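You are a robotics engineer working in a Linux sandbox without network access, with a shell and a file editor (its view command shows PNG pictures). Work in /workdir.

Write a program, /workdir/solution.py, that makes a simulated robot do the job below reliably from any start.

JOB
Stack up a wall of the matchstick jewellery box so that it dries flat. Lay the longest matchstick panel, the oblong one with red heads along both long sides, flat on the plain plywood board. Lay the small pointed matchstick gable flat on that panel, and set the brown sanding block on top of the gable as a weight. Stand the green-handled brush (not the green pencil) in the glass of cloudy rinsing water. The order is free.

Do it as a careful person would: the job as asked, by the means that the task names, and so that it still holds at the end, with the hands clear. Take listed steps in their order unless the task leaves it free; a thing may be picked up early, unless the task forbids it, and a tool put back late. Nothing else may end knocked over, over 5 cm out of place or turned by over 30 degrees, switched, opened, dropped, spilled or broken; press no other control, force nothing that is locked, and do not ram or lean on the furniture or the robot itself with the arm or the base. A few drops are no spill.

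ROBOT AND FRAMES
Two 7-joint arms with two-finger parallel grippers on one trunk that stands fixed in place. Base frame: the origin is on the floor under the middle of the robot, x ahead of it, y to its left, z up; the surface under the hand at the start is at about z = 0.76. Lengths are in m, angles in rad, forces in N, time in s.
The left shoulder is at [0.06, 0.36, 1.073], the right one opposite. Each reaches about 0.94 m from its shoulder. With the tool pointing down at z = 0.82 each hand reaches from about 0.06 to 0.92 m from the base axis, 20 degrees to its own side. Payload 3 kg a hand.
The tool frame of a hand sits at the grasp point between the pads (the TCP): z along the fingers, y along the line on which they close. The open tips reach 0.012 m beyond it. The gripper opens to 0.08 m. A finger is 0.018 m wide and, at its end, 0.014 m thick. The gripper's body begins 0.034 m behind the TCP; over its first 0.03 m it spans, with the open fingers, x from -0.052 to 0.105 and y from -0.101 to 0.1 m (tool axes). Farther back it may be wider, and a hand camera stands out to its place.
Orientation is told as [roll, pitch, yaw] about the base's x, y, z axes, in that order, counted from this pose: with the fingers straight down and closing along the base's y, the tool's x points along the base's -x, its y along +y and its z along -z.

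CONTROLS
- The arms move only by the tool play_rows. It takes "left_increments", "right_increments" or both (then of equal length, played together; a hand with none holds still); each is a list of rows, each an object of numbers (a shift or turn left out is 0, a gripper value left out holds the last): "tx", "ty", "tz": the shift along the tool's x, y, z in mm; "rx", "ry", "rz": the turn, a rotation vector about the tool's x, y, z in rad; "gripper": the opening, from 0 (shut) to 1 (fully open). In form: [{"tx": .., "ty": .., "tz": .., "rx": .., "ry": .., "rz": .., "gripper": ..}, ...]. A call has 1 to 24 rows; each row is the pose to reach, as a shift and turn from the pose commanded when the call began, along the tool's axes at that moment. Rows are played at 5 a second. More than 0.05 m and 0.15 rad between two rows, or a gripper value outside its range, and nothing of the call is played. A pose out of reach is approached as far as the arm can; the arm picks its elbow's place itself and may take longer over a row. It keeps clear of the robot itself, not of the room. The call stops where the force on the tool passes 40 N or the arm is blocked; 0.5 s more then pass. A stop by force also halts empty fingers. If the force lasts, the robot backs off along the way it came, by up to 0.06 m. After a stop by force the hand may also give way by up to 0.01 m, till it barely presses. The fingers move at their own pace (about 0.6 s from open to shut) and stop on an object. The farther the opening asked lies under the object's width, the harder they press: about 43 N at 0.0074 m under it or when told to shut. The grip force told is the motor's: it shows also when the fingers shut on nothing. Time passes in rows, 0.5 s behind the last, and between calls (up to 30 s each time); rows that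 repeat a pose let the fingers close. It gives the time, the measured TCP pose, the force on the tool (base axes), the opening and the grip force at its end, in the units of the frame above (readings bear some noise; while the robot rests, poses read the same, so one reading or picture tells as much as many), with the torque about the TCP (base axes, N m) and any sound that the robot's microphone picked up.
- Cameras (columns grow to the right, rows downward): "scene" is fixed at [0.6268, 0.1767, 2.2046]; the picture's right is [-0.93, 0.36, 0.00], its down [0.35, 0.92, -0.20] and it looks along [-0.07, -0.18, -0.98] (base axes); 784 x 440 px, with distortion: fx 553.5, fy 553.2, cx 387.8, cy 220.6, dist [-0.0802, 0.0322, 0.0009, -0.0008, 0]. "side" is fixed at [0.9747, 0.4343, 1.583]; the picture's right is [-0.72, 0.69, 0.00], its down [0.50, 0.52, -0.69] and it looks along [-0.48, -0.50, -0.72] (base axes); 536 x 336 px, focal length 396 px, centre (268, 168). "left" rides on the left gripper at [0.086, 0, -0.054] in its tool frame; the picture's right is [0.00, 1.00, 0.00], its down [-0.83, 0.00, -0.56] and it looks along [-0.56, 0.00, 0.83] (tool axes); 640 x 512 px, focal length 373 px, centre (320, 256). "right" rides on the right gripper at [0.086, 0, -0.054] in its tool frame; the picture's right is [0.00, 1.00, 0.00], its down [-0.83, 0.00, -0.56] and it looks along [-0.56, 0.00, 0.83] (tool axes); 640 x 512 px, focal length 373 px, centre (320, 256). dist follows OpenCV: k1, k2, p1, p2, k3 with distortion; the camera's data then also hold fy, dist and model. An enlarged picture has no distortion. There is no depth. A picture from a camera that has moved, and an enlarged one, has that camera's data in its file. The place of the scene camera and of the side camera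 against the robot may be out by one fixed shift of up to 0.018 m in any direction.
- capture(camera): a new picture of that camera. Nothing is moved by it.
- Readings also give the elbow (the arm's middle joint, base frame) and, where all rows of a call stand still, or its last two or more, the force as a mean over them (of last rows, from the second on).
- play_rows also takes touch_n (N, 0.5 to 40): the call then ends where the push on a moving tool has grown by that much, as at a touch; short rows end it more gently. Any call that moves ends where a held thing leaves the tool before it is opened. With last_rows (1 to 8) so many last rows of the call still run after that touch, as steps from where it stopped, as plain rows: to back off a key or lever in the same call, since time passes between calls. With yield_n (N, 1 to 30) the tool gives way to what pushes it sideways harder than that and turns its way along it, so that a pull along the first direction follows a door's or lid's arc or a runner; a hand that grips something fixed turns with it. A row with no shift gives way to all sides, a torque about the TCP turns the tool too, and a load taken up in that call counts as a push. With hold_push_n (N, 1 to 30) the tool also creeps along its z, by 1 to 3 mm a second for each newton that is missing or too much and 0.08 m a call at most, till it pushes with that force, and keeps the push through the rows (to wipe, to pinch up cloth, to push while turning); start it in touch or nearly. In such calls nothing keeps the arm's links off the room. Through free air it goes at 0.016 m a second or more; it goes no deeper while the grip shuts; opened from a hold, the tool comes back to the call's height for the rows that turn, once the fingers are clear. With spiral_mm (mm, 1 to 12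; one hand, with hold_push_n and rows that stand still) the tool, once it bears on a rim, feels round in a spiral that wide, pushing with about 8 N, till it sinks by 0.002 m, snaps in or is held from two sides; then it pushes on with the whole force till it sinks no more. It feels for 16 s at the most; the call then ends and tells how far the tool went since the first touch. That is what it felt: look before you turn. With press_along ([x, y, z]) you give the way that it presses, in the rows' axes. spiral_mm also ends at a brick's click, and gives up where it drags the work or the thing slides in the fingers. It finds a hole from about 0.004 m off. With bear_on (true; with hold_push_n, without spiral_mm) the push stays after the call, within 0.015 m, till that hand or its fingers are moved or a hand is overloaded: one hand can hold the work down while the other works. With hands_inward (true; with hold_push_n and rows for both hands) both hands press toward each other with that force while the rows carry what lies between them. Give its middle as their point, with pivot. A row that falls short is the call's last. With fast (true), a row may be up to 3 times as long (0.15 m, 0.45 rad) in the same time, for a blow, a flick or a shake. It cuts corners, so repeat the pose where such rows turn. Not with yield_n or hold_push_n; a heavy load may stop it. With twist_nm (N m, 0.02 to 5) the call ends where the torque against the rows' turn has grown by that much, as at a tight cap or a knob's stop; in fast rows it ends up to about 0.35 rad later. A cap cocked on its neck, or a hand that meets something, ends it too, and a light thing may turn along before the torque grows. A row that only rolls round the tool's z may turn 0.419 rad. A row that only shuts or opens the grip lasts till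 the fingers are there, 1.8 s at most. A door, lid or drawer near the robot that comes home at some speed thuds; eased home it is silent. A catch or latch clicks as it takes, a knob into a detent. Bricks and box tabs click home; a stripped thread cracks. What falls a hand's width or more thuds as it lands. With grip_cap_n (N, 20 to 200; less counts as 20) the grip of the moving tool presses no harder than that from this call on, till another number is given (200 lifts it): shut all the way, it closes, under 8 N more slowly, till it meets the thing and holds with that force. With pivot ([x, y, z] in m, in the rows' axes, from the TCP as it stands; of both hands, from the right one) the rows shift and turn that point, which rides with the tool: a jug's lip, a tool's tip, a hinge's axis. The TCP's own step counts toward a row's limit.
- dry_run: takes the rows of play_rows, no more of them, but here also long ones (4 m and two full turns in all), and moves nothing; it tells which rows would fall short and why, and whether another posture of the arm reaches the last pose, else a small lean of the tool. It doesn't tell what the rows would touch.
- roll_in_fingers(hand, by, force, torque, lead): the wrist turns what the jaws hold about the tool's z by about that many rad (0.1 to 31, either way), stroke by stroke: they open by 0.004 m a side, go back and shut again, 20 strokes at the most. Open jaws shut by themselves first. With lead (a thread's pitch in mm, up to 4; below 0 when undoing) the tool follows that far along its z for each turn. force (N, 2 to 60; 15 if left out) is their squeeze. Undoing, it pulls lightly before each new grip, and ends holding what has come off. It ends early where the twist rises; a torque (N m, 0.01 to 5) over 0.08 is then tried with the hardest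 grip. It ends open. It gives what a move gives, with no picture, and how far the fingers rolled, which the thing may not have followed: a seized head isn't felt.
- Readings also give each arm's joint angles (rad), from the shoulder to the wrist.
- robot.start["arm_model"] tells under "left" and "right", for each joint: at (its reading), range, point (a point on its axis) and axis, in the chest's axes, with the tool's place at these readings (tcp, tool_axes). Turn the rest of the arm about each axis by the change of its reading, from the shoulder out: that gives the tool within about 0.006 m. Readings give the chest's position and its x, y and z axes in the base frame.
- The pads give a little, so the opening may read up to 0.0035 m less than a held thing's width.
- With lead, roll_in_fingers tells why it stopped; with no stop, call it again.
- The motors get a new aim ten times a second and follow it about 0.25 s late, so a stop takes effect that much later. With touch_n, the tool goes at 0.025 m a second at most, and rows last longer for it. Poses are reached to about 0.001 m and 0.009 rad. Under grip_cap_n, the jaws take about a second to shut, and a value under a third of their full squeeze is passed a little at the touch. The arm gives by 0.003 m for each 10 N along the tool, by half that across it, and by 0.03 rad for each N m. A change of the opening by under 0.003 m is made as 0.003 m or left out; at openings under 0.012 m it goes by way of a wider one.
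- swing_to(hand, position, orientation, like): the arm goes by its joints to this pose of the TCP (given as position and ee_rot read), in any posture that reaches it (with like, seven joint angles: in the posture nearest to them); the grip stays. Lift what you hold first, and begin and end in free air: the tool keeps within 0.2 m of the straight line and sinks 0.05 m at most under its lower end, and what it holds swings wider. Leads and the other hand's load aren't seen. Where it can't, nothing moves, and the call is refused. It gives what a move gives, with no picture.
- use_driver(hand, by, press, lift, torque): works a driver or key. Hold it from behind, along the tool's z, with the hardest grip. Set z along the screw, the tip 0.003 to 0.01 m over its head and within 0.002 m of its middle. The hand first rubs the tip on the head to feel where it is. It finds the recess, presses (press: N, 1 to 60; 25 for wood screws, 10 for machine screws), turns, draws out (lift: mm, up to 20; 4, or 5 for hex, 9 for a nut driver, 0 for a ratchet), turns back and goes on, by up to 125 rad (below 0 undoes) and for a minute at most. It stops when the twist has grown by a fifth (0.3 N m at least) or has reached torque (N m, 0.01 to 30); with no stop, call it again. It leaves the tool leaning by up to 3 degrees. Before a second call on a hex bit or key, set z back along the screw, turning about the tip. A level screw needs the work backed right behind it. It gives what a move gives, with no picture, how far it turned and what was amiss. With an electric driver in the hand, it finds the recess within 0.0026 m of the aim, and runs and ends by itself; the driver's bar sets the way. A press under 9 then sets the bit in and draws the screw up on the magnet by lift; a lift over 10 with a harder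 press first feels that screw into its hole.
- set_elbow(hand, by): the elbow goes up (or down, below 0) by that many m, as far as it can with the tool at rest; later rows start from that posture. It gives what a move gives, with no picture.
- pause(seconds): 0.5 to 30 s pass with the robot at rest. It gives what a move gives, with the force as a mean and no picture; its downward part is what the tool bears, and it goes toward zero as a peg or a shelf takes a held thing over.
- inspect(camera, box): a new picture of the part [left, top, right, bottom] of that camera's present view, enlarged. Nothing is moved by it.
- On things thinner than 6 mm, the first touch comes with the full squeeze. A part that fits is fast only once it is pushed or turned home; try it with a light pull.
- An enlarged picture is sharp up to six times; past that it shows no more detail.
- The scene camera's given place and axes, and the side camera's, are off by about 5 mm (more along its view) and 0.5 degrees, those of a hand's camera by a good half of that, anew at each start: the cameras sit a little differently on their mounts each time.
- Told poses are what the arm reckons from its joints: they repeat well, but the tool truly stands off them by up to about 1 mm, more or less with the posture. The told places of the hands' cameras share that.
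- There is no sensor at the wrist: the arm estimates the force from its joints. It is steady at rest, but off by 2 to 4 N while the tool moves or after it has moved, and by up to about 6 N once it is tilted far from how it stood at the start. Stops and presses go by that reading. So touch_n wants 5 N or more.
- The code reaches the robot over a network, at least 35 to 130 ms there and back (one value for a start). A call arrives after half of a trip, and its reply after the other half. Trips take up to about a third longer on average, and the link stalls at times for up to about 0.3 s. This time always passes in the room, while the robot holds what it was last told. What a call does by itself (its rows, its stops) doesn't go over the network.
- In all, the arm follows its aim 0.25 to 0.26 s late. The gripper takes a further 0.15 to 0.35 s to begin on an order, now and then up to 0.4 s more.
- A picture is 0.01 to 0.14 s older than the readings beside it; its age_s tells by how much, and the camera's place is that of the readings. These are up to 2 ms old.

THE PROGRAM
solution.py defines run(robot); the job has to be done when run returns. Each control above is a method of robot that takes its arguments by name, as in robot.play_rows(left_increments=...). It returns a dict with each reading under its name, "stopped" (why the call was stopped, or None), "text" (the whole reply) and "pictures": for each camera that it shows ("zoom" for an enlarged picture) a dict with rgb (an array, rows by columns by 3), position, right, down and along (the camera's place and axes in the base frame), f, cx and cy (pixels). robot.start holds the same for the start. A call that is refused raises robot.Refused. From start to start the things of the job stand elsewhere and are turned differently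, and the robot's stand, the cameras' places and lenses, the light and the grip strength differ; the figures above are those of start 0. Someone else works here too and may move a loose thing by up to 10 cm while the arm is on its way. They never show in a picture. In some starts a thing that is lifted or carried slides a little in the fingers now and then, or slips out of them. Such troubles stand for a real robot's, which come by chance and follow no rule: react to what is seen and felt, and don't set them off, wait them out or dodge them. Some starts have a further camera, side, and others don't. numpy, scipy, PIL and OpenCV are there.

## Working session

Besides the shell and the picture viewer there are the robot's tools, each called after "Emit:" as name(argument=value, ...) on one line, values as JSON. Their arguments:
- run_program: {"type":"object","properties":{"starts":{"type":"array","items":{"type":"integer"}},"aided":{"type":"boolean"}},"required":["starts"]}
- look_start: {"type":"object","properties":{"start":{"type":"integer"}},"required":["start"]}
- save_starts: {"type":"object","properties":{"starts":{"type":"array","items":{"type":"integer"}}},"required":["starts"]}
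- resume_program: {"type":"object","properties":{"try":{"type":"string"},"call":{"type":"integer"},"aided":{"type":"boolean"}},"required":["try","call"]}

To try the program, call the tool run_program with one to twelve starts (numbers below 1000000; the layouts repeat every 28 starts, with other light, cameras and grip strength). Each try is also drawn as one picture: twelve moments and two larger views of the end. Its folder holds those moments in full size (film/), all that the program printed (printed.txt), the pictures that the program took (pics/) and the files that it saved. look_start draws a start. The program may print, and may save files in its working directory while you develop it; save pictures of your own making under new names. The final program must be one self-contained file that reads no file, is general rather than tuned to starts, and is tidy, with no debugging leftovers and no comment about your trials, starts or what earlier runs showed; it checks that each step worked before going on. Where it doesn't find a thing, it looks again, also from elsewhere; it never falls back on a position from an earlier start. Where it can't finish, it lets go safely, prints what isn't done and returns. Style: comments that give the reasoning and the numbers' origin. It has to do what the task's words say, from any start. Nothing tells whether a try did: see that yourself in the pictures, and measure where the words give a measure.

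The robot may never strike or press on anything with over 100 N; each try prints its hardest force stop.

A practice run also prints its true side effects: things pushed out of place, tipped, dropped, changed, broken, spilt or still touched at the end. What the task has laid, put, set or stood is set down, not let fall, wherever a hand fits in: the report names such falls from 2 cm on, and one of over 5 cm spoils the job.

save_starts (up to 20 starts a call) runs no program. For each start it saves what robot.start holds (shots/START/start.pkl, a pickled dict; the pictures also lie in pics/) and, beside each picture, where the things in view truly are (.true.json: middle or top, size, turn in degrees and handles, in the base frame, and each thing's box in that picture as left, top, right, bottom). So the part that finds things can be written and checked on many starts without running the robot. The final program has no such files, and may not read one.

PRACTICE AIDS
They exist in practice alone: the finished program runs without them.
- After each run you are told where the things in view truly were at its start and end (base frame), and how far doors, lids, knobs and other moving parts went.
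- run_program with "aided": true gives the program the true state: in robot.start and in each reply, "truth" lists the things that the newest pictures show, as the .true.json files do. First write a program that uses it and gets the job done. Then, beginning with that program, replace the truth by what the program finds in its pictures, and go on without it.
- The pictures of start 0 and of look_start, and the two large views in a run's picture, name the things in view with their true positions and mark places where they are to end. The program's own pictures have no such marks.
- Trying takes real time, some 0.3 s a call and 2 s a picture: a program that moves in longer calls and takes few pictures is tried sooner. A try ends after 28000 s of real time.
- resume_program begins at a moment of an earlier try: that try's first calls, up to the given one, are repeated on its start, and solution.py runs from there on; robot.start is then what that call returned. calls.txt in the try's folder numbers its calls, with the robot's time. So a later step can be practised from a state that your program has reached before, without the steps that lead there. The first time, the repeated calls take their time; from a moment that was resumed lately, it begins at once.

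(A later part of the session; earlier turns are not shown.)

Emit:
run_program(starts=[119,120,121,122,123,124,125,126,127], aided=false)

```text
start 119: the program ran to its end; ended at 765 s after 388 calls; force stops 0; side effects: none; picture: runs/032_start119/film.png
truly, at the start (base frame, m): long matchstick panel middle [0.724, 0.022, 0.763], turned 89.0 degrees; plywood base middle [0.363, -0.222, 0.762], turned 18.0 degrees; matchstick gable middle [0.585, -0.063, 0.762], turned 179.0 degrees; sanding block middle [0.528, 0.059, 0.775], turned -72.0 degrees; glue brush middle [0.617, -0.506, 0.764], turned 163.0 degrees; rinsing glass middle [0.345, -0.485, 0.803], turned -72.0 degrees; varnish brush middle [0.652, -0.394, 0.766], turned -4.0 degrees; paint brush middle [0.646, -0.443, 0.765], turned 7.0 degrees; card strip middle [0.651, -0.068, 0.76], its own corners [[0.615, -0.054, 0.76], [0.62, -0.091, 0.76], [0.687, -0.083, 0.76], [0.683, -0.046, 0.76]], 100% lying open; tweezers middle [0.682, 0.213, 0.764], turned 93.0 degrees; tweezer leg middle [0.686, 0.201, 0.763], turned to -0.0 degrees (shut 0.0, open 4.0); match middle [0.637, 0.224, 0.761], turned -114.0 degrees; match middle [0.606, 0.224, 0.761], turned -43.0 degrees; match middle [0.624, 0.24, 0.761], turned 106.0 degrees; match middle [0.628, 0.247, 0.764], turned 84.0 degrees; match middle [0.58, 0.24, 0.761], turned -71.0 degrees
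truly, at the end (base frame, m): long matchstick panel middle [0.359, -0.218, 0.767], turned -167.0 degrees; plywood base middle [0.363, -0.222, 0.762], turned 18.0 degrees; matchstick gable middle [0.363, -0.223, 0.771], turned 95.0 degrees; sanding block middle [0.359, -0.229, 0.787], turned -162.0 degrees; glue brush middle [0.325, -0.465, 0.846], turned -46.0 degrees; water glass top [0.345, -0.485, 0.769], turned -71.0 degrees; spray bottle trigger middle [0.726, -0.707, 0.985], turned to -0.0 degrees (shut 0.0, open 20.0); rinsing glass middle [0.345, -0.485, 0.803], turned -71.0 degrees; matchbox middle [0.59, 0.565, 0.767], turned -87.0 degrees; purple matchbox tray middle [0.59, 0.565, 0.764], slid to 0.0 (shut 0.0, open 0.04); matchbox middle [0.585, 0.48, 0.767], turned -96.0 degrees; green matchbox tray middle [0.585, 0.48, 0.764], slid to 0.0 (shut 0.0, open 0.04); sponge middle [0.615, -0.725, 0.776]; matchbox middle [0.595, 0.395, 0.767], turned 8.0 degrees; blue matchbox tray middle [0.595, 0.395, 0.764], slid to 0.0 (shut 0.0, open 0.04)
truly, parts that move: tweezer leg turns from 0 (shut) to 4 (open) degrees: -0 at the start, -0 to -0 on the way, -0 at the end; spray bottle trigger turns from 0 (shut) to 20 (open) degrees: -0 at the start, -0 to -0 on the way, -0 at the end; purple matchbox tray slides from 0 (shut) to 40 (open) mm: 0 at the start, 0 to 0 on the way, 0 at the end; green matchbox tray slides from 0 (shut) to 40 (open) mm: 0 at the start, 0 to 0 on the way, 0 at the end; desk fan vanes turns from 0 (shut) to 180 (open) degrees: 0 at the start, 0 to 0 on the way, 0 at the end; blue matchbox tray slides from 0 (shut) to 40 (open) mm: 0 at the start, 0 to 0 on the way, 0 at the end; press wheel turns from 0 (shut) to 1440 (open) degrees: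 0 at the start, 0 to 0 on the way, 0 at the end; lamp switch turns from -8 (shut) to 8 (open) degrees: 8 at the start, 8 to 8 on the way, 8 at the end
Trying again: the left arm was stopped: stopped in row 7 (left hand): the held thing left the tool; the commanded pose is now the measured one.
Trying again: the left arm was stopped: stopped in row 9 (left hand): the held thing left the tool; the commanded pose is now the measured one.
The block has been moved.
The block has been moved.
Trying again: the left arm was stopped: stopped in row 8 (left hand): the held thing left the tool; the commanded pose is now the measured one.
Trying again: the left arm was stopped: stopped in row 4 (left hand): the held thing left the tool; the commanded pose is now the measured one.
All done.

start 120: the program ran to its end; ended at 315 s after 165 calls; force stops 0; side effects: none; picture: runs/032_start120/film.png
truly, at the start (base frame, m): long matchstick panel middle [0.61, 0.119, 0.763], turned 98.0 degrees; plywood base middle [0.515, -0.222, 0.762], turned -133.0 degrees; matchstick gable middle [0.777, -0.089, 0.762], turned 134.0 degrees; sanding block middle [0.518, 0.441, 0.775], turned -179.0 degrees; glue brush middle [0.693, -0.493, 0.764], turned -136.0 degrees; water glass top [0.423, -0.453, 0.769], turned -4.0 degrees; match middle [0.656, 0.274, 0.761], turned -43.0 degrees; match middle [0.63, 0.29, 0.761], turned -71.0 degrees; match middle [0.616, 0.301, 0.761], turned -66.0 degrees; match middle [0.626, 0.306, 0.764], turned 33.0 degrees; match middle [0.687, 0.274, 0.761], turned -114.0 degrees; match middle [0.674, 0.289, 0.761], turned 106.0 degrees; match middle [0.678, 0.296, 0.764], turned 84.0 degrees; match middle [0.636, 0.318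, 0.761], turned 113.0 degrees; match middle [0.636, 0.323, 0.764], turned 7.0 degrees; tweezers middle [0.732, 0.263, 0.764], turned 93.0 degrees
truly, at the end (base frame, m): long matchstick panel middle [0.516, -0.223, 0.767], turned 41.0 degrees; plywood base middle [0.516, -0.222, 0.762], turned -133.0 degrees; matchstick gable middle [0.518, -0.219, 0.771], turned 124.0 degrees; sanding block middle [0.518, -0.223, 0.787], turned 46.0 degrees; glue brush middle [0.399, -0.439, 0.846], turned -31.0 degrees; water glass top [0.423, -0.453, 0.769], turned -4.0 degrees; rinsing glass middle [0.423, -0.453, 0.803], turned -4.0 degrees; spray bottle trigger middle [0.776, -0.657, 0.985], turned to -0.0 degrees (shut 0.0, open 20.0); matchbox middle [0.635, 0.53, 0.767], turned -96.0 degrees; green matchbox tray middle [0.635, 0.53, 0.764], slid to 0.0 (shut 0.0, open 0.04); matchbox middle [0.64, 0.615, 0.767], turned -87.0 degrees; purple matchbox tray middle [0.64, 0.615, 0.764], slid to 0.0 (shut 0.0, open 0.04); matchbox middle [0.645, 0.445, 0.767], turned 8.0 degrees; sponge middle [0.665, -0.675, 0.776]; blue matchbox tray middle [0.645, 0.445, 0.764], slid to 0.0 (shut 0.0, open 0.04)
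truly, parts that move: spray bottle trigger turns from 0 (shut) to 20 (open) degrees: -0 at the start, -0 to -0 on the way, -0 at the end; green matchbox tray slides from 0 (shut) to 40 (open) mm: 0 at the start, 0 to 0 on the way, 0 at the end; purple matchbox tray slides from 0 (shut) to 40 (open) mm: 0 at the start, 0 to 0 on the way, 0 at the end; blue matchbox tray slides from 0 (shut) to 40 (open) mm: 0 at the start, 0 to 0 on the way, 0 at the end; desk fan vanes turns from 0 (shut) to 180 (open) degrees: 0 at the start, 0 to 0 on the way, 0 at the end; press wheel turns from 0 (shut) to 1440 (open) degrees: 0 at the start, 0 to 0 on the way, 0 at the end; tweezer leg turns from 0 (shut) to 4 (open) degrees: -0 at the start, -0 to -0 on the way, -0 at the end; lamp switch turns from -8 (shut) to 8 (open) degrees: 8 at the start, 8 to 8 on the way, 8 at the end
All done.

start 121: the program ran to its end; ended at 372 s after 170 calls; force stops 0; side effects: none; picture: runs/032_start121/film.png
truly, at the start (base frame, m): long matchstick panel middle [0.67, 0.068, 0.763], turned 48.0 degrees; plywood base middle [0.385, -0.044, 0.762], turned -97.0 degrees; matchstick gable middle [0.741, -0.202, 0.762], turned 145.0 degrees; sanding block middle [0.501, 0.113, 0.775], turned 70.0 degrees; glue brush middle [0.695, -0.269, 0.764], turned 3.0 degrees; water glass top [0.533, -0.233, 0.769], turned 58.0 degrees; rinsing glass middle [0.533, -0.233, 0.803], turned 58.0 degrees; varnish brush middle [0.702, -0.344, 0.766], turned -4.0 degrees; paint brush middle [0.696, -0.393, 0.765], turned 7.0 degrees; tweezers middle [0.732, 0.263, 0.764], turned 93.0 degrees; card strip middle [0.701, -0.018, 0.76], its own corners [[0.665, -0.004, 0.76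], [0.67, -0.041, 0.76], [0.737, -0.033, 0.76], [0.733, 0.004, 0.76]], 100% lying open; tweezer leg middle [0.736, 0.251, 0.763], turned to -0.0 degrees (shut 0.0, open 4.0); match middle [0.656, 0.274, 0.761], turned -43.0 degrees; match middle [0.687, 0.274, 0.761], turned -114.0 degrees; match middle [0.63, 0.29, 0.761], turned -71.0 degrees; match middle [0.674, 0.29, 0.761], turned 106.0 degrees
truly, at the end (base frame, m): long matchstick panel middle [0.387, -0.045, 0.767], turned 78.0 degrees; plywood base middle [0.385, -0.044, 0.762], turned -97.0 degrees; matchstick gable middle [0.385, -0.045, 0.771], turned -79.0 degrees; sanding block middle [0.386, -0.042, 0.787], turned 23.0 degrees; glue brush middle [0.561, -0.23, 0.846], turned -177.0 degrees; water glass top [0.533, -0.233, 0.769], turned 59.0 degrees; spray bottle trigger middle [0.776, -0.657, 0.985], turned to -0.0 degrees (shut 0.0, open 20.0); matchbox middle [0.635, 0.53, 0.767], turned -96.0 degrees; green matchbox tray middle [0.635, 0.53, 0.764], slid to 0.0 (shut 0.0, open 0.04); matchbox middle [0.64, 0.615, 0.767], turned -87.0 degrees; purple matchbox tray middle [0.64, 0.615, 0.764], slid to 0.0 (shut 0.0, open 0.04); matchbox middle [0.645, 0.445, 0.767], turned 8.0 degrees; sponge middle [0.665, -0.675, 0.776]; blue matchbox tray middle [0.645, 0.445, 0.764], slid to 0.0 (shut 0.0, open 0.04)
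truly, parts that move: tweezer leg turns from 0 (shut) to 4 (open) degrees: -0 at the start, -0 to -0 on the way, -0 at the end; spray bottle trigger turns from 0 (shut) to 20 (open) degrees: -0 at the start, -0 to -0 on the way, -0 at the end; green matchbox tray slides from 0 (shut) to 40 (open) mm: 0 at the start, 0 to 0 on the way, 0 at the end; purple matchbox tray slides from 0 (shut) to 40 (open) mm: 0 at the start, 0 to 0 on the way, 0 at the end; desk fan vanes turns from 0 (shut) to 180 (open) degrees: 0 at the start, 0 to 0 on the way, 0 at the end; blue matchbox tray slides from 0 (shut) to 40 (open) mm: 0 at the start, 0 to 0 on the way, 0 at the end; press wheel turns from 0 (shut) to 1440 (open) degrees: 0 at the start, 0 to 0 on the way, 0 at the end; dial turns from 0 (shut) to 355 (open) degrees: 0 at the start, 0 to 0 on the way, 0 at the end
All done.

start 122: the program ran to its end; ended at 325 s after 166 calls; force stops 0; side effects: none; picture: runs/032_start122/film.png
truly, at the start (base frame, m): long matchstick panel middle [0.738, 0.028, 0.763], turned -138.0 degrees; plywood base middle [0.505, -0.031, 0.762], turned -48.0 degrees; matchstick gable middle [0.819, -0.233, 0.762], turned -71.0 degrees; sanding block middle [0.417, 0.204, 0.775], turned -164.0 degrees; glue brush middle [0.693, -0.333, 0.764], turned 0.0 degrees; rinsing glass middle [0.396, -0.43, 0.803], turned 64.0 degrees; match middle [0.616, 0.251, 0.761], turned -66.0 degrees; match middle [0.63, 0.24, 0.761], turned -71.0 degrees; match middle [0.626, 0.256, 0.764], turned 33.0 degrees; match middle [0.656, 0.224, 0.761], turned -43.0 degrees; match middle [0.636, 0.273, 0.764], turned 7.0 degrees; match middle [0.636, 0.269, 0.761], turned 113.0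 degrees; match middle [0.621, 0.286, 0.761], turned -92.0 degrees; match middle [0.674, 0.24, 0.761], turned 106.0 degrees; match middle [0.678, 0.247, 0.764], turned 84.0 degrees; match middle [0.687, 0.224, 0.761], turned -114.0 degrees
truly, at the end (base frame, m): long matchstick panel middle [0.507, -0.028, 0.767], turned -53.0 degrees; plywood base middle [0.508, -0.029, 0.762], turned -48.0 degrees; matchstick gable middle [0.508, -0.028, 0.771], turned 31.0 degrees; sanding block middle [0.503, -0.027, 0.787], turned -46.0 degrees; glue brush middle [0.368, -0.43, 0.846], turned 0.0 degrees; water glass top [0.396, -0.43, 0.769], turned 64.0 degrees; rinsing glass middle [0.396, -0.43, 0.803], turned 64.0 degrees; matchbox middle [0.64, 0.565, 0.767], turned -87.0 degrees; purple matchbox tray middle [0.64, 0.565, 0.764], slid to 0.0 (shut 0.0, open 0.04); matchbox middle [0.635, 0.48, 0.767], turned -96.0 degrees; green matchbox tray middle [0.635, 0.48, 0.764], slid to 0.0 (shut 0.0, open 0.04)
truly, parts that move: purple matchbox tray slides from 0 (shut) to 40 (open) mm: 0 at the start, 0 to 0 on the way, 0 at the end; green matchbox tray slides from 0 (shut) to 40 (open) mm: 0 at the start, 0 to 0 on the way, 0 at the end; press wheel turns from 0 (shut) to 1440 (open) degrees: 0 at the start, 0 to 0 on the way, 0 at the end; blue matchbox tray slides from 0 (shut) to 40 (open) mm: 0 at the start, 0 to 0 on the way, 0 at the end; tweezer leg turns from 0 (shut) to 4 (open) degrees: -0 at the start, -0 to -0 on the way, -0 at the end; dial turns from 0 (shut) to 355 (open) degrees: 0 at the start, 0 to 0 on the way, 0 at the end; spray bottle trigger turns from 0 (shut) to 20 (open) degrees: -0 at the start, -0 to -0 on the way, -0 at the end
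All done.

start 123: the program ran to its end; ended at 370 s after 201 calls; force stops 0; side effects: none; picture: runs/032_start123/film.png
truly, at the start (base frame, m): long matchstick panel middle [0.763, 0.082, 0.763], turned -137.0 degrees; plywood base middle [0.533, 0.037, 0.762], turned -117.0 degrees; matchstick gable middle [0.769, -0.143, 0.762], turned -18.0 degrees; sanding block middle [0.519, 0.384, 0.775], turned 44.0 degrees; glue brush middle [0.695, -0.269, 0.764], turned 3.0 degrees; water glass top [0.426, -0.507, 0.769], turned -178.0 degrees; match middle [0.63, 0.29, 0.761], turned -71.0 degrees; match middle [0.616, 0.301, 0.761], turned -66.0 degrees; match middle [0.626, 0.306, 0.764], turned 33.0 degrees; match middle [0.656, 0.274, 0.761], turned -43.0 degrees; match middle [0.636, 0.323, 0.764], turned 7.0 degrees; match middle [0.636, 0.319, 0.761], turned 113.0 degrees; match middle [0.674, 0.29, 0.761], turned 106.0 degrees; match middle [0.687, 0.274, 0.761], turned -114.0 degrees; match middle [0.621, 0.336, 0.761], turned -92.0 degrees; match middle [0.678, 0.297, 0.764], turned 84.0 degrees
truly, at the end (base frame, m): long matchstick panel middle [0.531, 0.037, 0.767], turned -122.0 degrees; plywood base middle [0.534, 0.037, 0.762], turned -117.0 degrees; matchstick gable middle [0.53, 0.034, 0.771], turned -40.0 degrees; sanding block middle [0.529, 0.038, 0.787], turned -116.0 degrees; glue brush middle [0.398, -0.507, 0.846], turned 0.0 degrees; water glass top [0.426, -0.507, 0.769], turned -178.0 degrees; rinsing glass middle [0.426, -0.507, 0.803], turned -178.0 degrees; spray bottle trigger middle [0.776, -0.657, 0.985], turned to -0.0 degrees (shut 0.0, open 20.0); matchbox middle [0.635, 0.53, 0.767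], turned -96.0 degrees; green matchbox tray middle [0.635, 0.53, 0.764], slid to 0.0 (shut 0.0, open 0.04); matchbox middle [0.64, 0.615, 0.767], turned -87.0 degrees; purple matchbox tray middle [0.64, 0.615, 0.764], slid to 0.0 (shut 0.0, open 0.04); matchbox middle [0.645, 0.445, 0.767], turned 8.0 degrees; sponge middle [0.665, -0.675, 0.776]; blue matchbox tray middle [0.645, 0.445, 0.764], slid to 0.0 (shut 0.0, open 0.04)
truly, parts that move: spray bottle trigger turns from 0 (shut) to 20 (open) degrees: -0 at the start, -0 to -0 on the way, -0 at the end; green matchbox tray slides from 0 (shut) to 40 (open) mm: 0 at the start, 0 to 0 on the way, 0 at the end; purple matchbox tray slides from 0 (shut) to 40 (open) mm: 0 at the start, 0 to 0 on the way, 0 at the end; blue matchbox tray slides from 0 (shut) to 40 (open) mm: 0 at the start, 0 to 0 on the way, 0 at the end; desk fan vanes turns from 0 (shut) to 180 (open) degrees: 0 at the start, 0 to 0 on the way, 0 at the end; press wheel turns from 0 (shut) to 1440 (open) degrees: 0 at the start, 0 to 0 on the way, 0 at the end; tweezer leg turns from 0 (shut) to 4 (open) degrees: -0 at the start, -0 to -0 on the way, -0 at the end; lamp switch turns from -8 (shut) to 8 (open) degrees: 8 at the start, 8 to 8 on the way, 8 at the end
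Trying again: the gable is not where it should be.
All done.

start 124: the program ran to its end; ended at 327 s after 166 calls; force stops 0; side effects: none; picture: runs/032_start124/film.png
truly, at the start (base frame, m): long matchstick panel middle [0.752, 0.098, 0.763], turned 107.0 degrees; plywood base middle [0.412, -0.107, 0.762], turned 49.0 degrees; matchstick gable middle [0.742, -0.126, 0.762], turned -74.0 degrees; sanding block middle [0.494, 0.351, 0.775], turned -100.0 degrees; glue brush middle [0.711, -0.226, 0.764], turned 173.0 degrees; rinsing glass middle [0.425, -0.37, 0.803], turned 35.0 degrees; match middle [0.616, 0.301, 0.761], turned -66.0 degrees; match middle [0.63, 0.29, 0.761], turned -71.0 degrees; match middle [0.626, 0.306, 0.764], turned 33.0 degrees; match middle [0.656, 0.274, 0.761], turned -43.0 degrees; match middle [0.636, 0.319, 0.761], turned 113.0 degrees; match middle [0.636, 0.323, 0.764], turned 7.0 degrees; match middle [0.621, 0.336, 0.761], turned -92.0 degrees; match middle [0.674, 0.29, 0.761], turned 106.0 degrees; match middle [0.687, 0.274, 0.761], turned -114.0 degrees; match middle [0.678, 0.297, 0.764], turned 84.0 degrees
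truly, at the end (base frame, m): long matchstick panel middle [0.412, -0.108, 0.767], turned 44.0 degrees; plywood base middle [0.412, -0.107, 0.762], turned 49.0 degrees; matchstick gable middle [0.409, -0.11, 0.771], turned -52.0 degrees; sanding block middle [0.407, -0.106, 0.787], turned -129.0 degrees; glue brush middle [0.397, -0.372, 0.846], turned 3.0 degrees; water glass top [0.425, -0.37, 0.769], turned 35.0 degrees; spray bottle trigger middle [0.776, -0.657, 0.985], turned to -0.0 degrees (shut 0.0, open 20.0); rinsing glass middle [0.425, -0.37, 0.803], turned 35.0 degrees; matchbox middle [0.635, 0.53, 0.767], turned -96.0 degrees; green matchbox tray middle [0.635, 0.53, 0.764], slid to 0.0 (shut 0.0, open 0.04); matchbox middle [0.64, 0.615, 0.767], turned -87.0 degrees; purple matchbox tray middle [0.64, 0.615, 0.764], slid to 0.0 (shut 0.0, open 0.04); matchbox middle [0.645, 0.445, 0.767], turned 8.0 degrees; sponge middle [0.665, -0.675, 0.776]; blue matchbox tray middle [0.645, 0.445, 0.764], slid to 0.0 (shut 0.0, open 0.04)
truly, parts that move: spray bottle trigger turns from 0 (shut) to 20 (open) degrees: -0 at the start, -0 to -0 on the way, -0 at the end; green matchbox tray slides from 0 (shut) to 40 (open) mm: 0 at the start, 0 to 0 on the way, 0 at the end; purple matchbox tray slides from 0 (shut) to 40 (open) mm: 0 at the start, 0 to 0 on the way, 0 at the end; blue matchbox tray slides from 0 (shut) to 40 (open) mm: 0 at the start, 0 to 0 on the way, 0 at the end; desk fan vanes turns from 0 (shut) to 180 (open) degrees: 0 at the start, 0 to 0 on the way, 0 at the end; press wheel turns from 0 (shut) to 1440 (open) degrees: 0 at the start, 0 to 0 on the way, 0 at the end; tweezer leg turns from 0 (shut) to 4 (open) degrees: -0 at the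 start, -0 to -0 on the way, -0 at the end; lamp switch turns from -8 (shut) to 8 (open) degrees: 8 at the start, 8 to 8 on the way, 8 at the end
All done.

start 125: the program ran to its end; ended at 397 s after 209 calls; force stops 0; side effects: none; picture: runs/032_start125/film.png
truly, at the start (base frame, m): long matchstick panel middle [0.757, 0.048, 0.763], turned -167.0 degrees; plywood base middle [0.482, -0.093, 0.762], turned -103.0 degrees; matchstick gable middle [0.598, -0.172, 0.762], turned -39.0 degrees; sanding block middle [0.45, 0.121, 0.775], turned -98.0 degrees; glue brush middle [0.741, -0.289, 0.764], turned 50.0 degrees; water glass top [0.482, -0.37, 0.769], turned -174.0 degrees; rinsing glass middle [0.482, -0.37, 0.803], turned -174.0 degrees; varnish brush middle [0.702, -0.394, 0.766], turned -4.0 degrees; paint brush middle [0.696, -0.443, 0.765], turned 7.0 degrees; match middle [0.656, 0.224, 0.761], turned -43.0 degrees; tweezers middle [0.732, 0.213, 0.764], turned 93.0 degrees; match middle [0.63, 0.24, 0.761], turned -71.0 degrees; match middle [0.687, 0.224, 0.761], turned -114.0 degrees; match middle [0.674, 0.239, 0.761], turned 106.0 degrees; match middle [0.616, 0.251, 0.761], turned -66.0 degrees; match middle [0.626, 0.256, 0.764], turned 33.0 degrees
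truly, at the end (base frame, m): long matchstick panel middle [0.483, -0.092, 0.767], turned -109.0 degrees; plywood base middle [0.483, -0.093, 0.762], turned -103.0 degrees; matchstick gable middle [0.483, -0.095, 0.771], turned -26.0 degrees; sanding block middle [0.481, -0.09, 0.787], turned -103.0 degrees; glue brush middle [0.454, -0.372, 0.846], turned 4.0 degrees; water glass top [0.482, -0.37, 0.769], turned -174.0 degrees; rinsing glass middle [0.482, -0.37, 0.803], turned -174.0 degrees; matchbox middle [0.64, 0.565, 0.767], turned -87.0 degrees; purple matchbox tray middle [0.64, 0.565, 0.764], slid to 0.0 (shut 0.0, open 0.04); matchbox middle [0.635, 0.48, 0.767], turned -96.0 degrees; green matchbox tray middle [0.635, 0.48, 0.764], slid to 0.0 (shut 0.0, open 0.04)
truly, parts that move: tweezer leg turns from 0 (shut) to 4 (open) degrees: -0 at the start, -0 to -0 on the way, -0 at the end; purple matchbox tray slides from 0 (shut) to 40 (open) mm: 0 at the start, 0 to 0 on the way, 0 at the end; green matchbox tray slides from 0 (shut) to 40 (open) mm: 0 at the start, 0 to 0 on the way, 0 at the end; press wheel turns from 0 (shut) to 1440 (open) degrees: 0 at the start, 0 to 0 on the way, 0 at the end; blue matchbox tray slides from 0 (shut) to 40 (open) mm: 0 at the start, 0 to 0 on the way, 0 at the end
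Trying again: the left arm was stopped: stopped in row 11 (left hand): the held thing left the tool; the commanded pose is now the measured one.
All done.

start 126: the program ran to its end; ended at 301 s after 163 calls; force stops 0; side effects: none; picture: runs/032_start126/film.png
truly, at the start (base frame, m): long matchstick panel middle [0.665, 0.096, 0.763], turned 101.0 degrees; plywood base middle [0.44, 0.107, 0.762], turned -116.0 degrees; matchstick gable middle [0.603, -0.089, 0.762], turned -148.0 degrees; sanding block middle [0.455, 0.372, 0.775], turned -43.0 degrees; glue brush middle [0.58, -0.172, 0.764], turned 9.0 degrees; water glass top [0.409, -0.35, 0.769], turned -54.0 degrees; paint brush middle [0.646, -0.343, 0.765], turned 7.0 degrees; varnish brush middle [0.652, -0.294, 0.766], turned -4.0 degrees; rinsing glass middle [0.409, -0.35, 0.803], turned -54.0 degrees; varnish jar lid middle [0.775, -0.435, 0.807], turned -110.0 degrees; varnish jar middle [0.775, -0.435, 0.785], turned -110.0 degrees; spray bottle trigger middle [0.726, -0.607, 0.985], turned to -0.0 degrees (shut 0.0, open 20.0); red paint jar lid middle [0.765, -0.515, 0.803], turned -115.0 degrees; glue dish middle [0.805, -0.255, 0.773], turned -90.0 degrees; tweezers middle [0.682, 0.313, 0.764], turned 93.0 degrees; match middle [0.606, 0.324, 0.761], turned -43.0 degrees
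truly, at the end (base frame, m): long matchstick panel middle [0.439, 0.106, 0.767], turned 58.0 degrees; plywood base middle [0.441, 0.107, 0.762], turned -116.0 degrees; matchstick gable middle [0.44, 0.109, 0.771], turned 141.0 degrees; sanding block middle [0.443, 0.105, 0.787], turned -116.0 degrees; glue brush middle [0.381, -0.35, 0.846], turned 0.0 degrees; water glass top [0.409, -0.35, 0.769], turned -54.0 degrees; spray bottle trigger middle [0.726, -0.607, 0.985], turned to -0.0 degrees (shut 0.0, open 20.0); matchbox middle [0.585, 0.58, 0.767], turned -96.0 degrees; green matchbox tray middle [0.585, 0.58, 0.764], slid to 0.0 (shut 0.0, open 0.04); sponge middle [0.615, -0.625, 0.776]; matchbox middle [0.595, 0.495, 0.767], turned 8.0 degrees; rinsing glass middle [0.409, -0.35, 0.803], turned -54.0 degrees; blue matchbox tray middle [0.595, 0.495, 0.764], slid to 0.0 (shut 0.0, open 0.04); matchbox middle [0.59, 0.665, 0.767], turned -87.0 degrees; purple matchbox tray middle [0.59, 0.665, 0.764], slid to 0.0 (shut 0.0, open 0.04); match middle [0.566, 0.426, 0.761], turned -88.0 degrees
truly, parts that move: spray bottle trigger turns from 0 (shut) to 20 (open) degrees: -0 at the start, -0 to -0 on the way, -0 at the end; tweezer leg turns from 0 (shut) to 4 (open) degrees: -0 at the start, -0 to -0 on the way, -0 at the end; green matchbox tray slides from 0 (shut) to 40 (open) mm: 0 at the start, 0 to 0 on the way, 0 at the end; purple matchbox tray slides from 0 (shut) to 40 (open) mm: 0 at the start, 0 to 0 on the way, 0 at the end; desk fan vanes turns from 0 (shut) to 180 (open) degrees: 0 at the start, 0 to 0 on the way, 0 at the end; blue matchbox tray slides from 0 (shut) to 40 (open) mm: 0 at the start, 0 to 0 on the way, 0 at the end; press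 wheel turns from 0 (shut) to 1440 (open) degrees: 0 at the start, 0 to 0 on the way, 0 at the end; lamp switch turns from -8 (shut) to 8 (open) degrees: 8 at the start, 8 to 8 on the way, 8 at the end
All done.

start 127: the program ran to its end; ended at 358 s after 171 calls; force stops 0; side effects: none; picture: runs/032_start127/film.png
truly, at the start (base frame, m): long matchstick panel middle [0.756, 0.073, 0.763], turned 166.0 degrees; plywood base middle [0.493, 0.089, 0.762], turned 27.0 degrees; matchstick gable middle [0.804, 0.182, 0.762], turned 143.0 degrees; sanding block middle [0.544, 0.349, 0.775], turned 107.0 degrees; glue brush middle [0.694, -0.232, 0.764], turned -164.0 degrees; water glass top [0.524, -0.283, 0.769], turned 144.0 degrees; rinsing glass middle [0.524, -0.283, 0.803], turned 144.0 degrees; varnish brush middle [0.702, -0.294, 0.766], turned -4.0 degrees; paint brush middle [0.696, -0.343, 0.765], turned 7.0 degrees; match middle [0.616, 0.351, 0.761], turned -66.0 degrees; match middle [0.626, 0.356, 0.764], turned 33.0 degrees; match middle [0.63, 0.34, 0.761], turned -71.0 degrees; match middle [0.621, 0.386, 0.761], turned -92.0 degrees; match middle [0.636, 0.373, 0.764], turned 7.0 degrees; match middle [0.636, 0.369, 0.761], turned 113.0 degrees; match middle [0.656, 0.324, 0.761], turned -43.0 degrees
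truly, at the end (base frame, m): long matchstick panel middle [0.493, 0.087, 0.767], turned 21.0 degrees; plywood base middle [0.493, 0.089, 0.762], turned 27.0 degrees; matchstick gable middle [0.495, 0.088, 0.771], turned 105.0 degrees; sanding block middle [0.491, 0.083, 0.787], turned 28.0 degrees; glue brush middle [0.496, -0.28, 0.846], turned -2.0 degrees; water glass top [0.524, -0.283, 0.769], turned 144.0 degrees; spray bottle trigger middle [0.776, -0.607, 0.985], turned to -0.0 degrees (shut 0.0, open 20.0); matchbox middle [0.635, 0.58, 0.767], turned -96.0 degrees; green matchbox tray middle [0.635, 0.58, 0.764], slid to 0.0 (shut 0.0, open 0.04); matchbox middle [0.645, 0.495, 0.767], turned 8.0 degrees; sponge middle [0.665, -0.625, 0.776]; blue matchbox tray middle [0.645, 0.495, 0.764], slid to 0.0 (shut 0.0, open 0.04); matchbox middle [0.64, 0.665, 0.767], turned -87.0 degrees; purple matchbox tray middle [0.64, 0.665, 0.764], slid to 0.0 (shut 0.0, open 0.04); match middle [0.616, 0.426, 0.761], turned -88.0 degrees; match middle [0.635, 0.424, 0.764], turned 65.0 degrees
truly, parts that move: spray bottle trigger turns from 0 (shut) to 20 (open) degrees: -0 at the start, -0 to -0 on the way, -0 at the end; green matchbox tray slides from 0 (shut) to 40 (open) mm: 0 at the start, 0 to 0 on the way, 0 at the end; blue matchbox tray slides from 0 (shut) to 40 (open) mm: 0 at the start, 0 to 0 on the way, 0 at the end; purple matchbox tray slides from 0 (shut) to 40 (open) mm: 0 at the start, 0 to 0 on the way, 0 at the end; desk fan vanes turns from 0 (shut) to 180 (open) degrees: 0 at the start, 0 to 0 on the way, 0 at the end; tweezer leg turns from 0 (shut) to 4 (open) degrees: -0 at the start, -0 to -0 on the way, -0 at the end
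All done.
```

View /workdir/runs/032_start119/film.png

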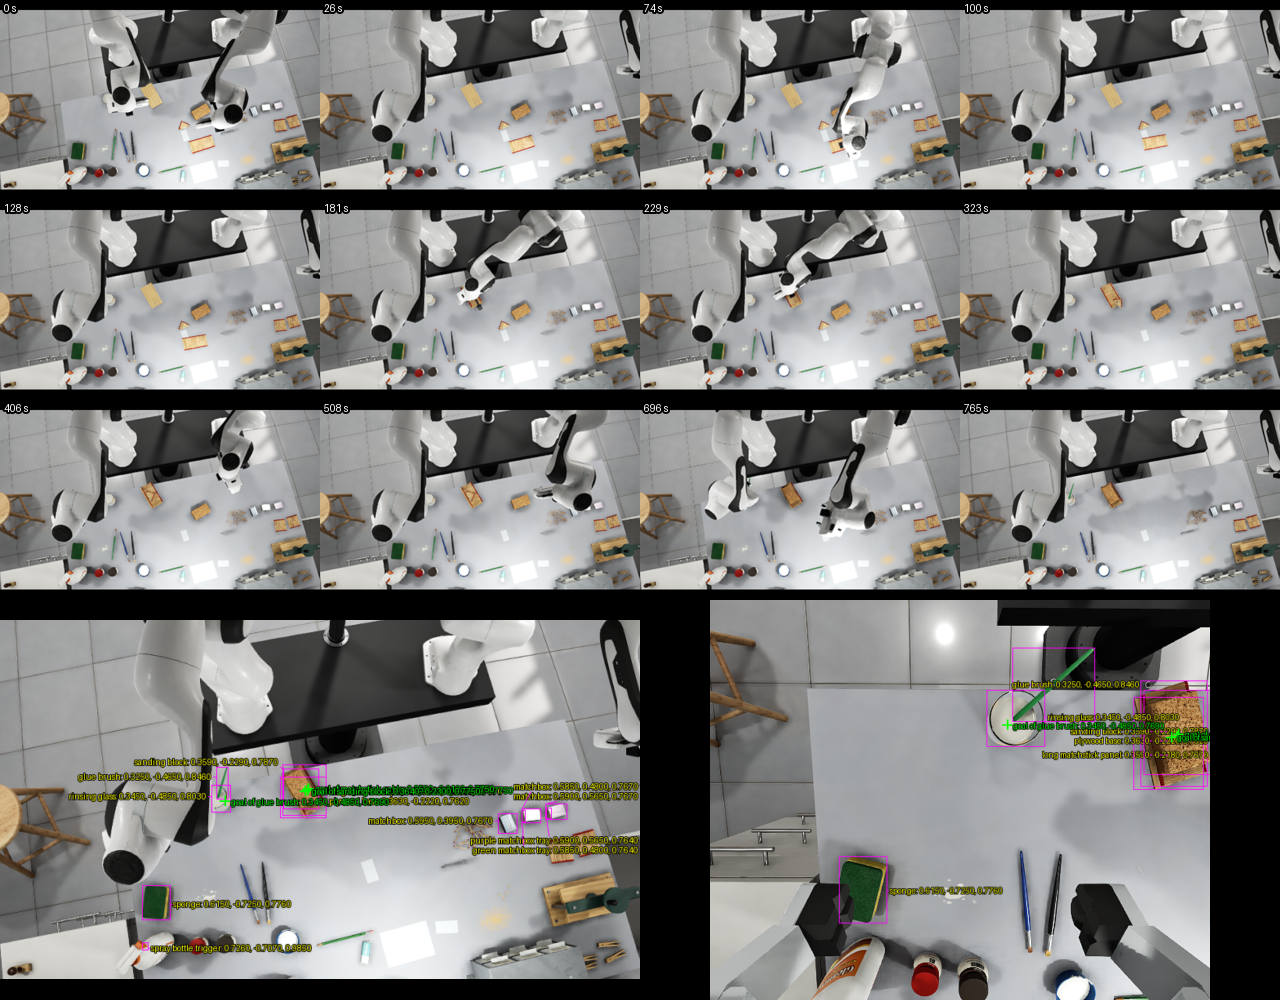

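View /workdir/runs/032_start123/film.png

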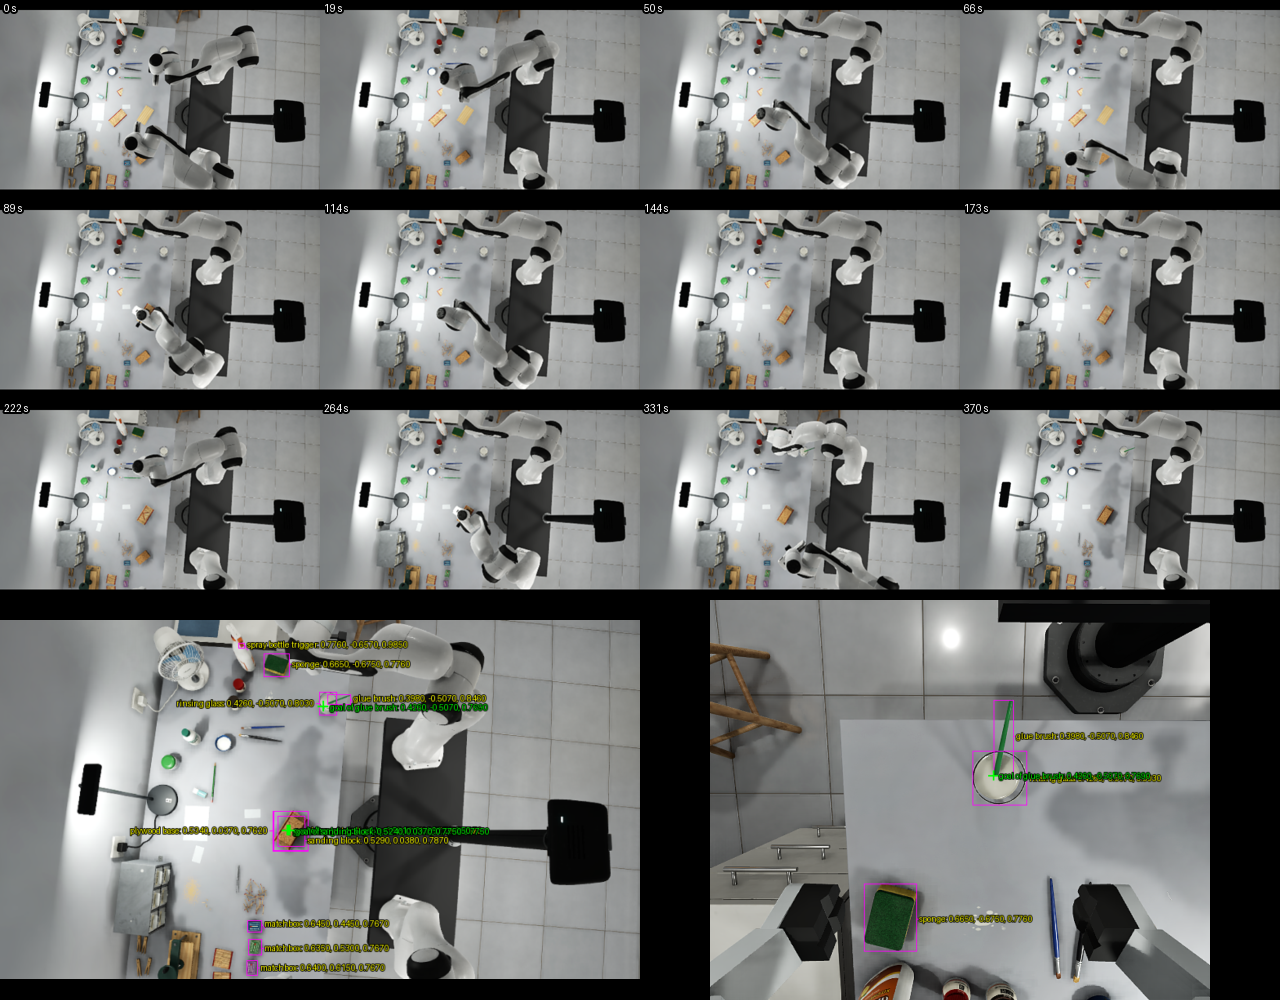

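View /workdir/runs/032_start125/film.png

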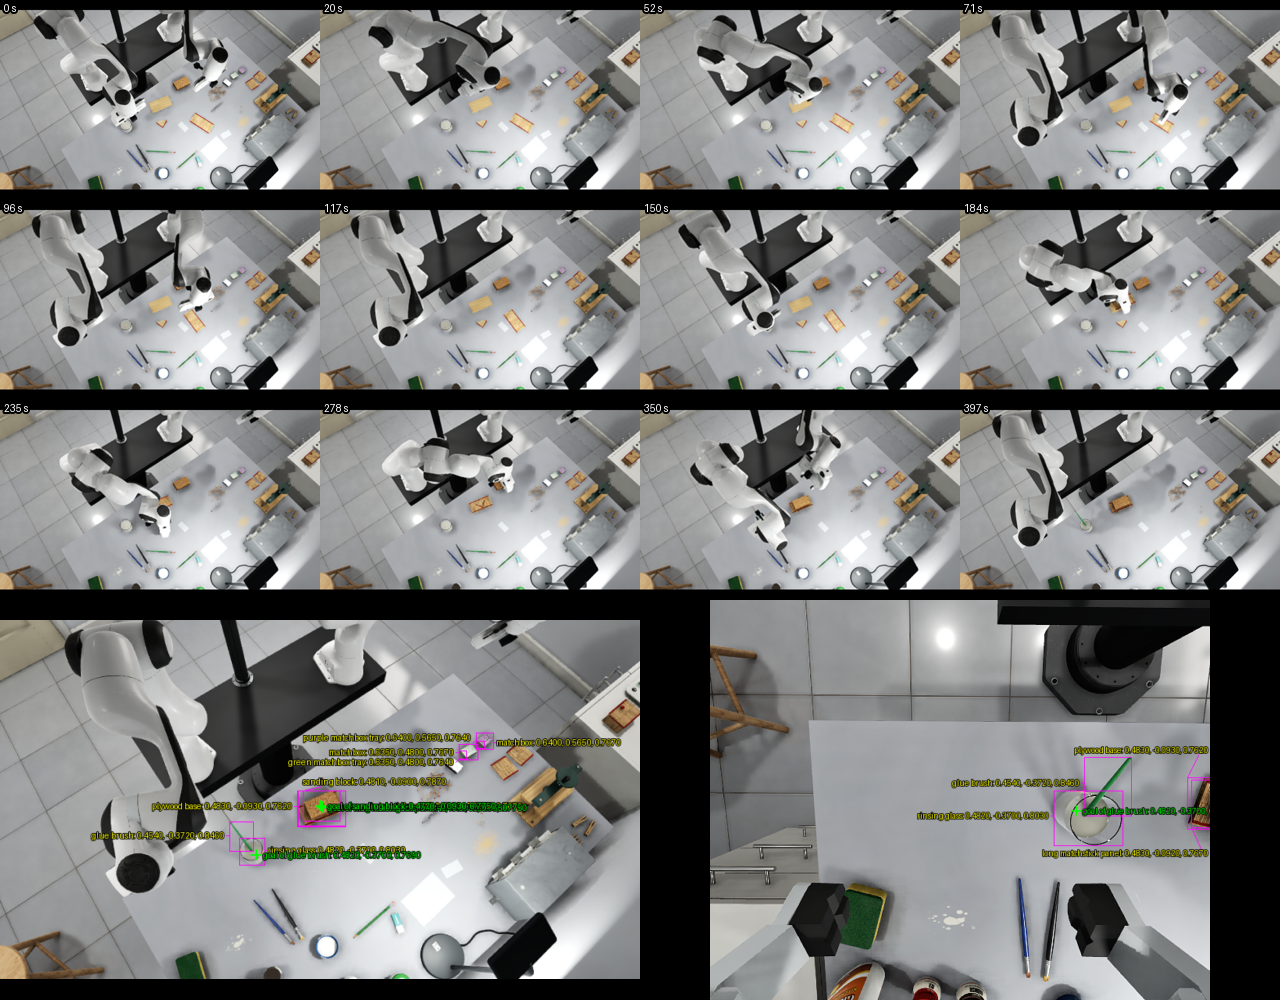

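```bash
cd /workdir && for d in runs/030_* runs/031_* runs/032_*; do n=$(grep -c "left the tool" $d/printed.txt); o=$(grep -v -E "left the tool|All done" $d/printed.txt | tr '\n' '|'); echo "$d slips=$n done=$(grep -c 'All done' $d/printed.txt) $o"; done; md5sum solution.py
```

```text
runs/030_start100 slips=3 done=1 
runs/030_start101 slips=3 done=1 
runs/030_start102 slips=1 done=1 Trying again: the brush is not where it should be.|
runs/030_start103 slips=0 done=1 
runs/030_start104 slips=0 done=1 The gable has been moved.|
runs/030_start105 slips=0 done=1 Trying again: the brush is not where it should be.|
runs/030_start106 slips=1 done=1 
runs/030_start107 slips=2 done=1 
runs/030_start108 slips=0 done=1 
runs/030_start109 slips=0 done=1 
runs/031_start110 slips=1 done=1 Trying again: the brush is not where it should be.|
runs/031_start111 slips=0 done=1 
runs/031_start112 slips=0 done=1 
runs/031_start113 slips=2 done=1 
runs/031_start114 slips=0 done=1 
runs/031_start115 slips=0 done=1 The block has been moved.|
runs/031_start116 slips=0 done=1 The gable has been moved.|
runs/031_start117 slips=0 done=1 Trying again: the brush is not where it should be.|
runs/031_start118 slips=0 done=1 
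runs/032_start119 slips=4 done=1 The block has been moved.|The block has been moved.|
runs/032_start120 slips=0 done=1 
runs/032_start121 slips=0 done=1 
runs/032_start122 slips=0 done=1 
runs/032_start123 slips=0 done=1 Trying again: the gable is not where it should be.|
runs/032_start124 slips=0 done=1 
runs/032_start125 slips=1 done=1 
runs/032_start126 slips=0 done=1 
runs/032_start127 slips=0 done=1 
8a6dc2240e6bf8f3e8ae6f7f5cab29a4  solution.py
```

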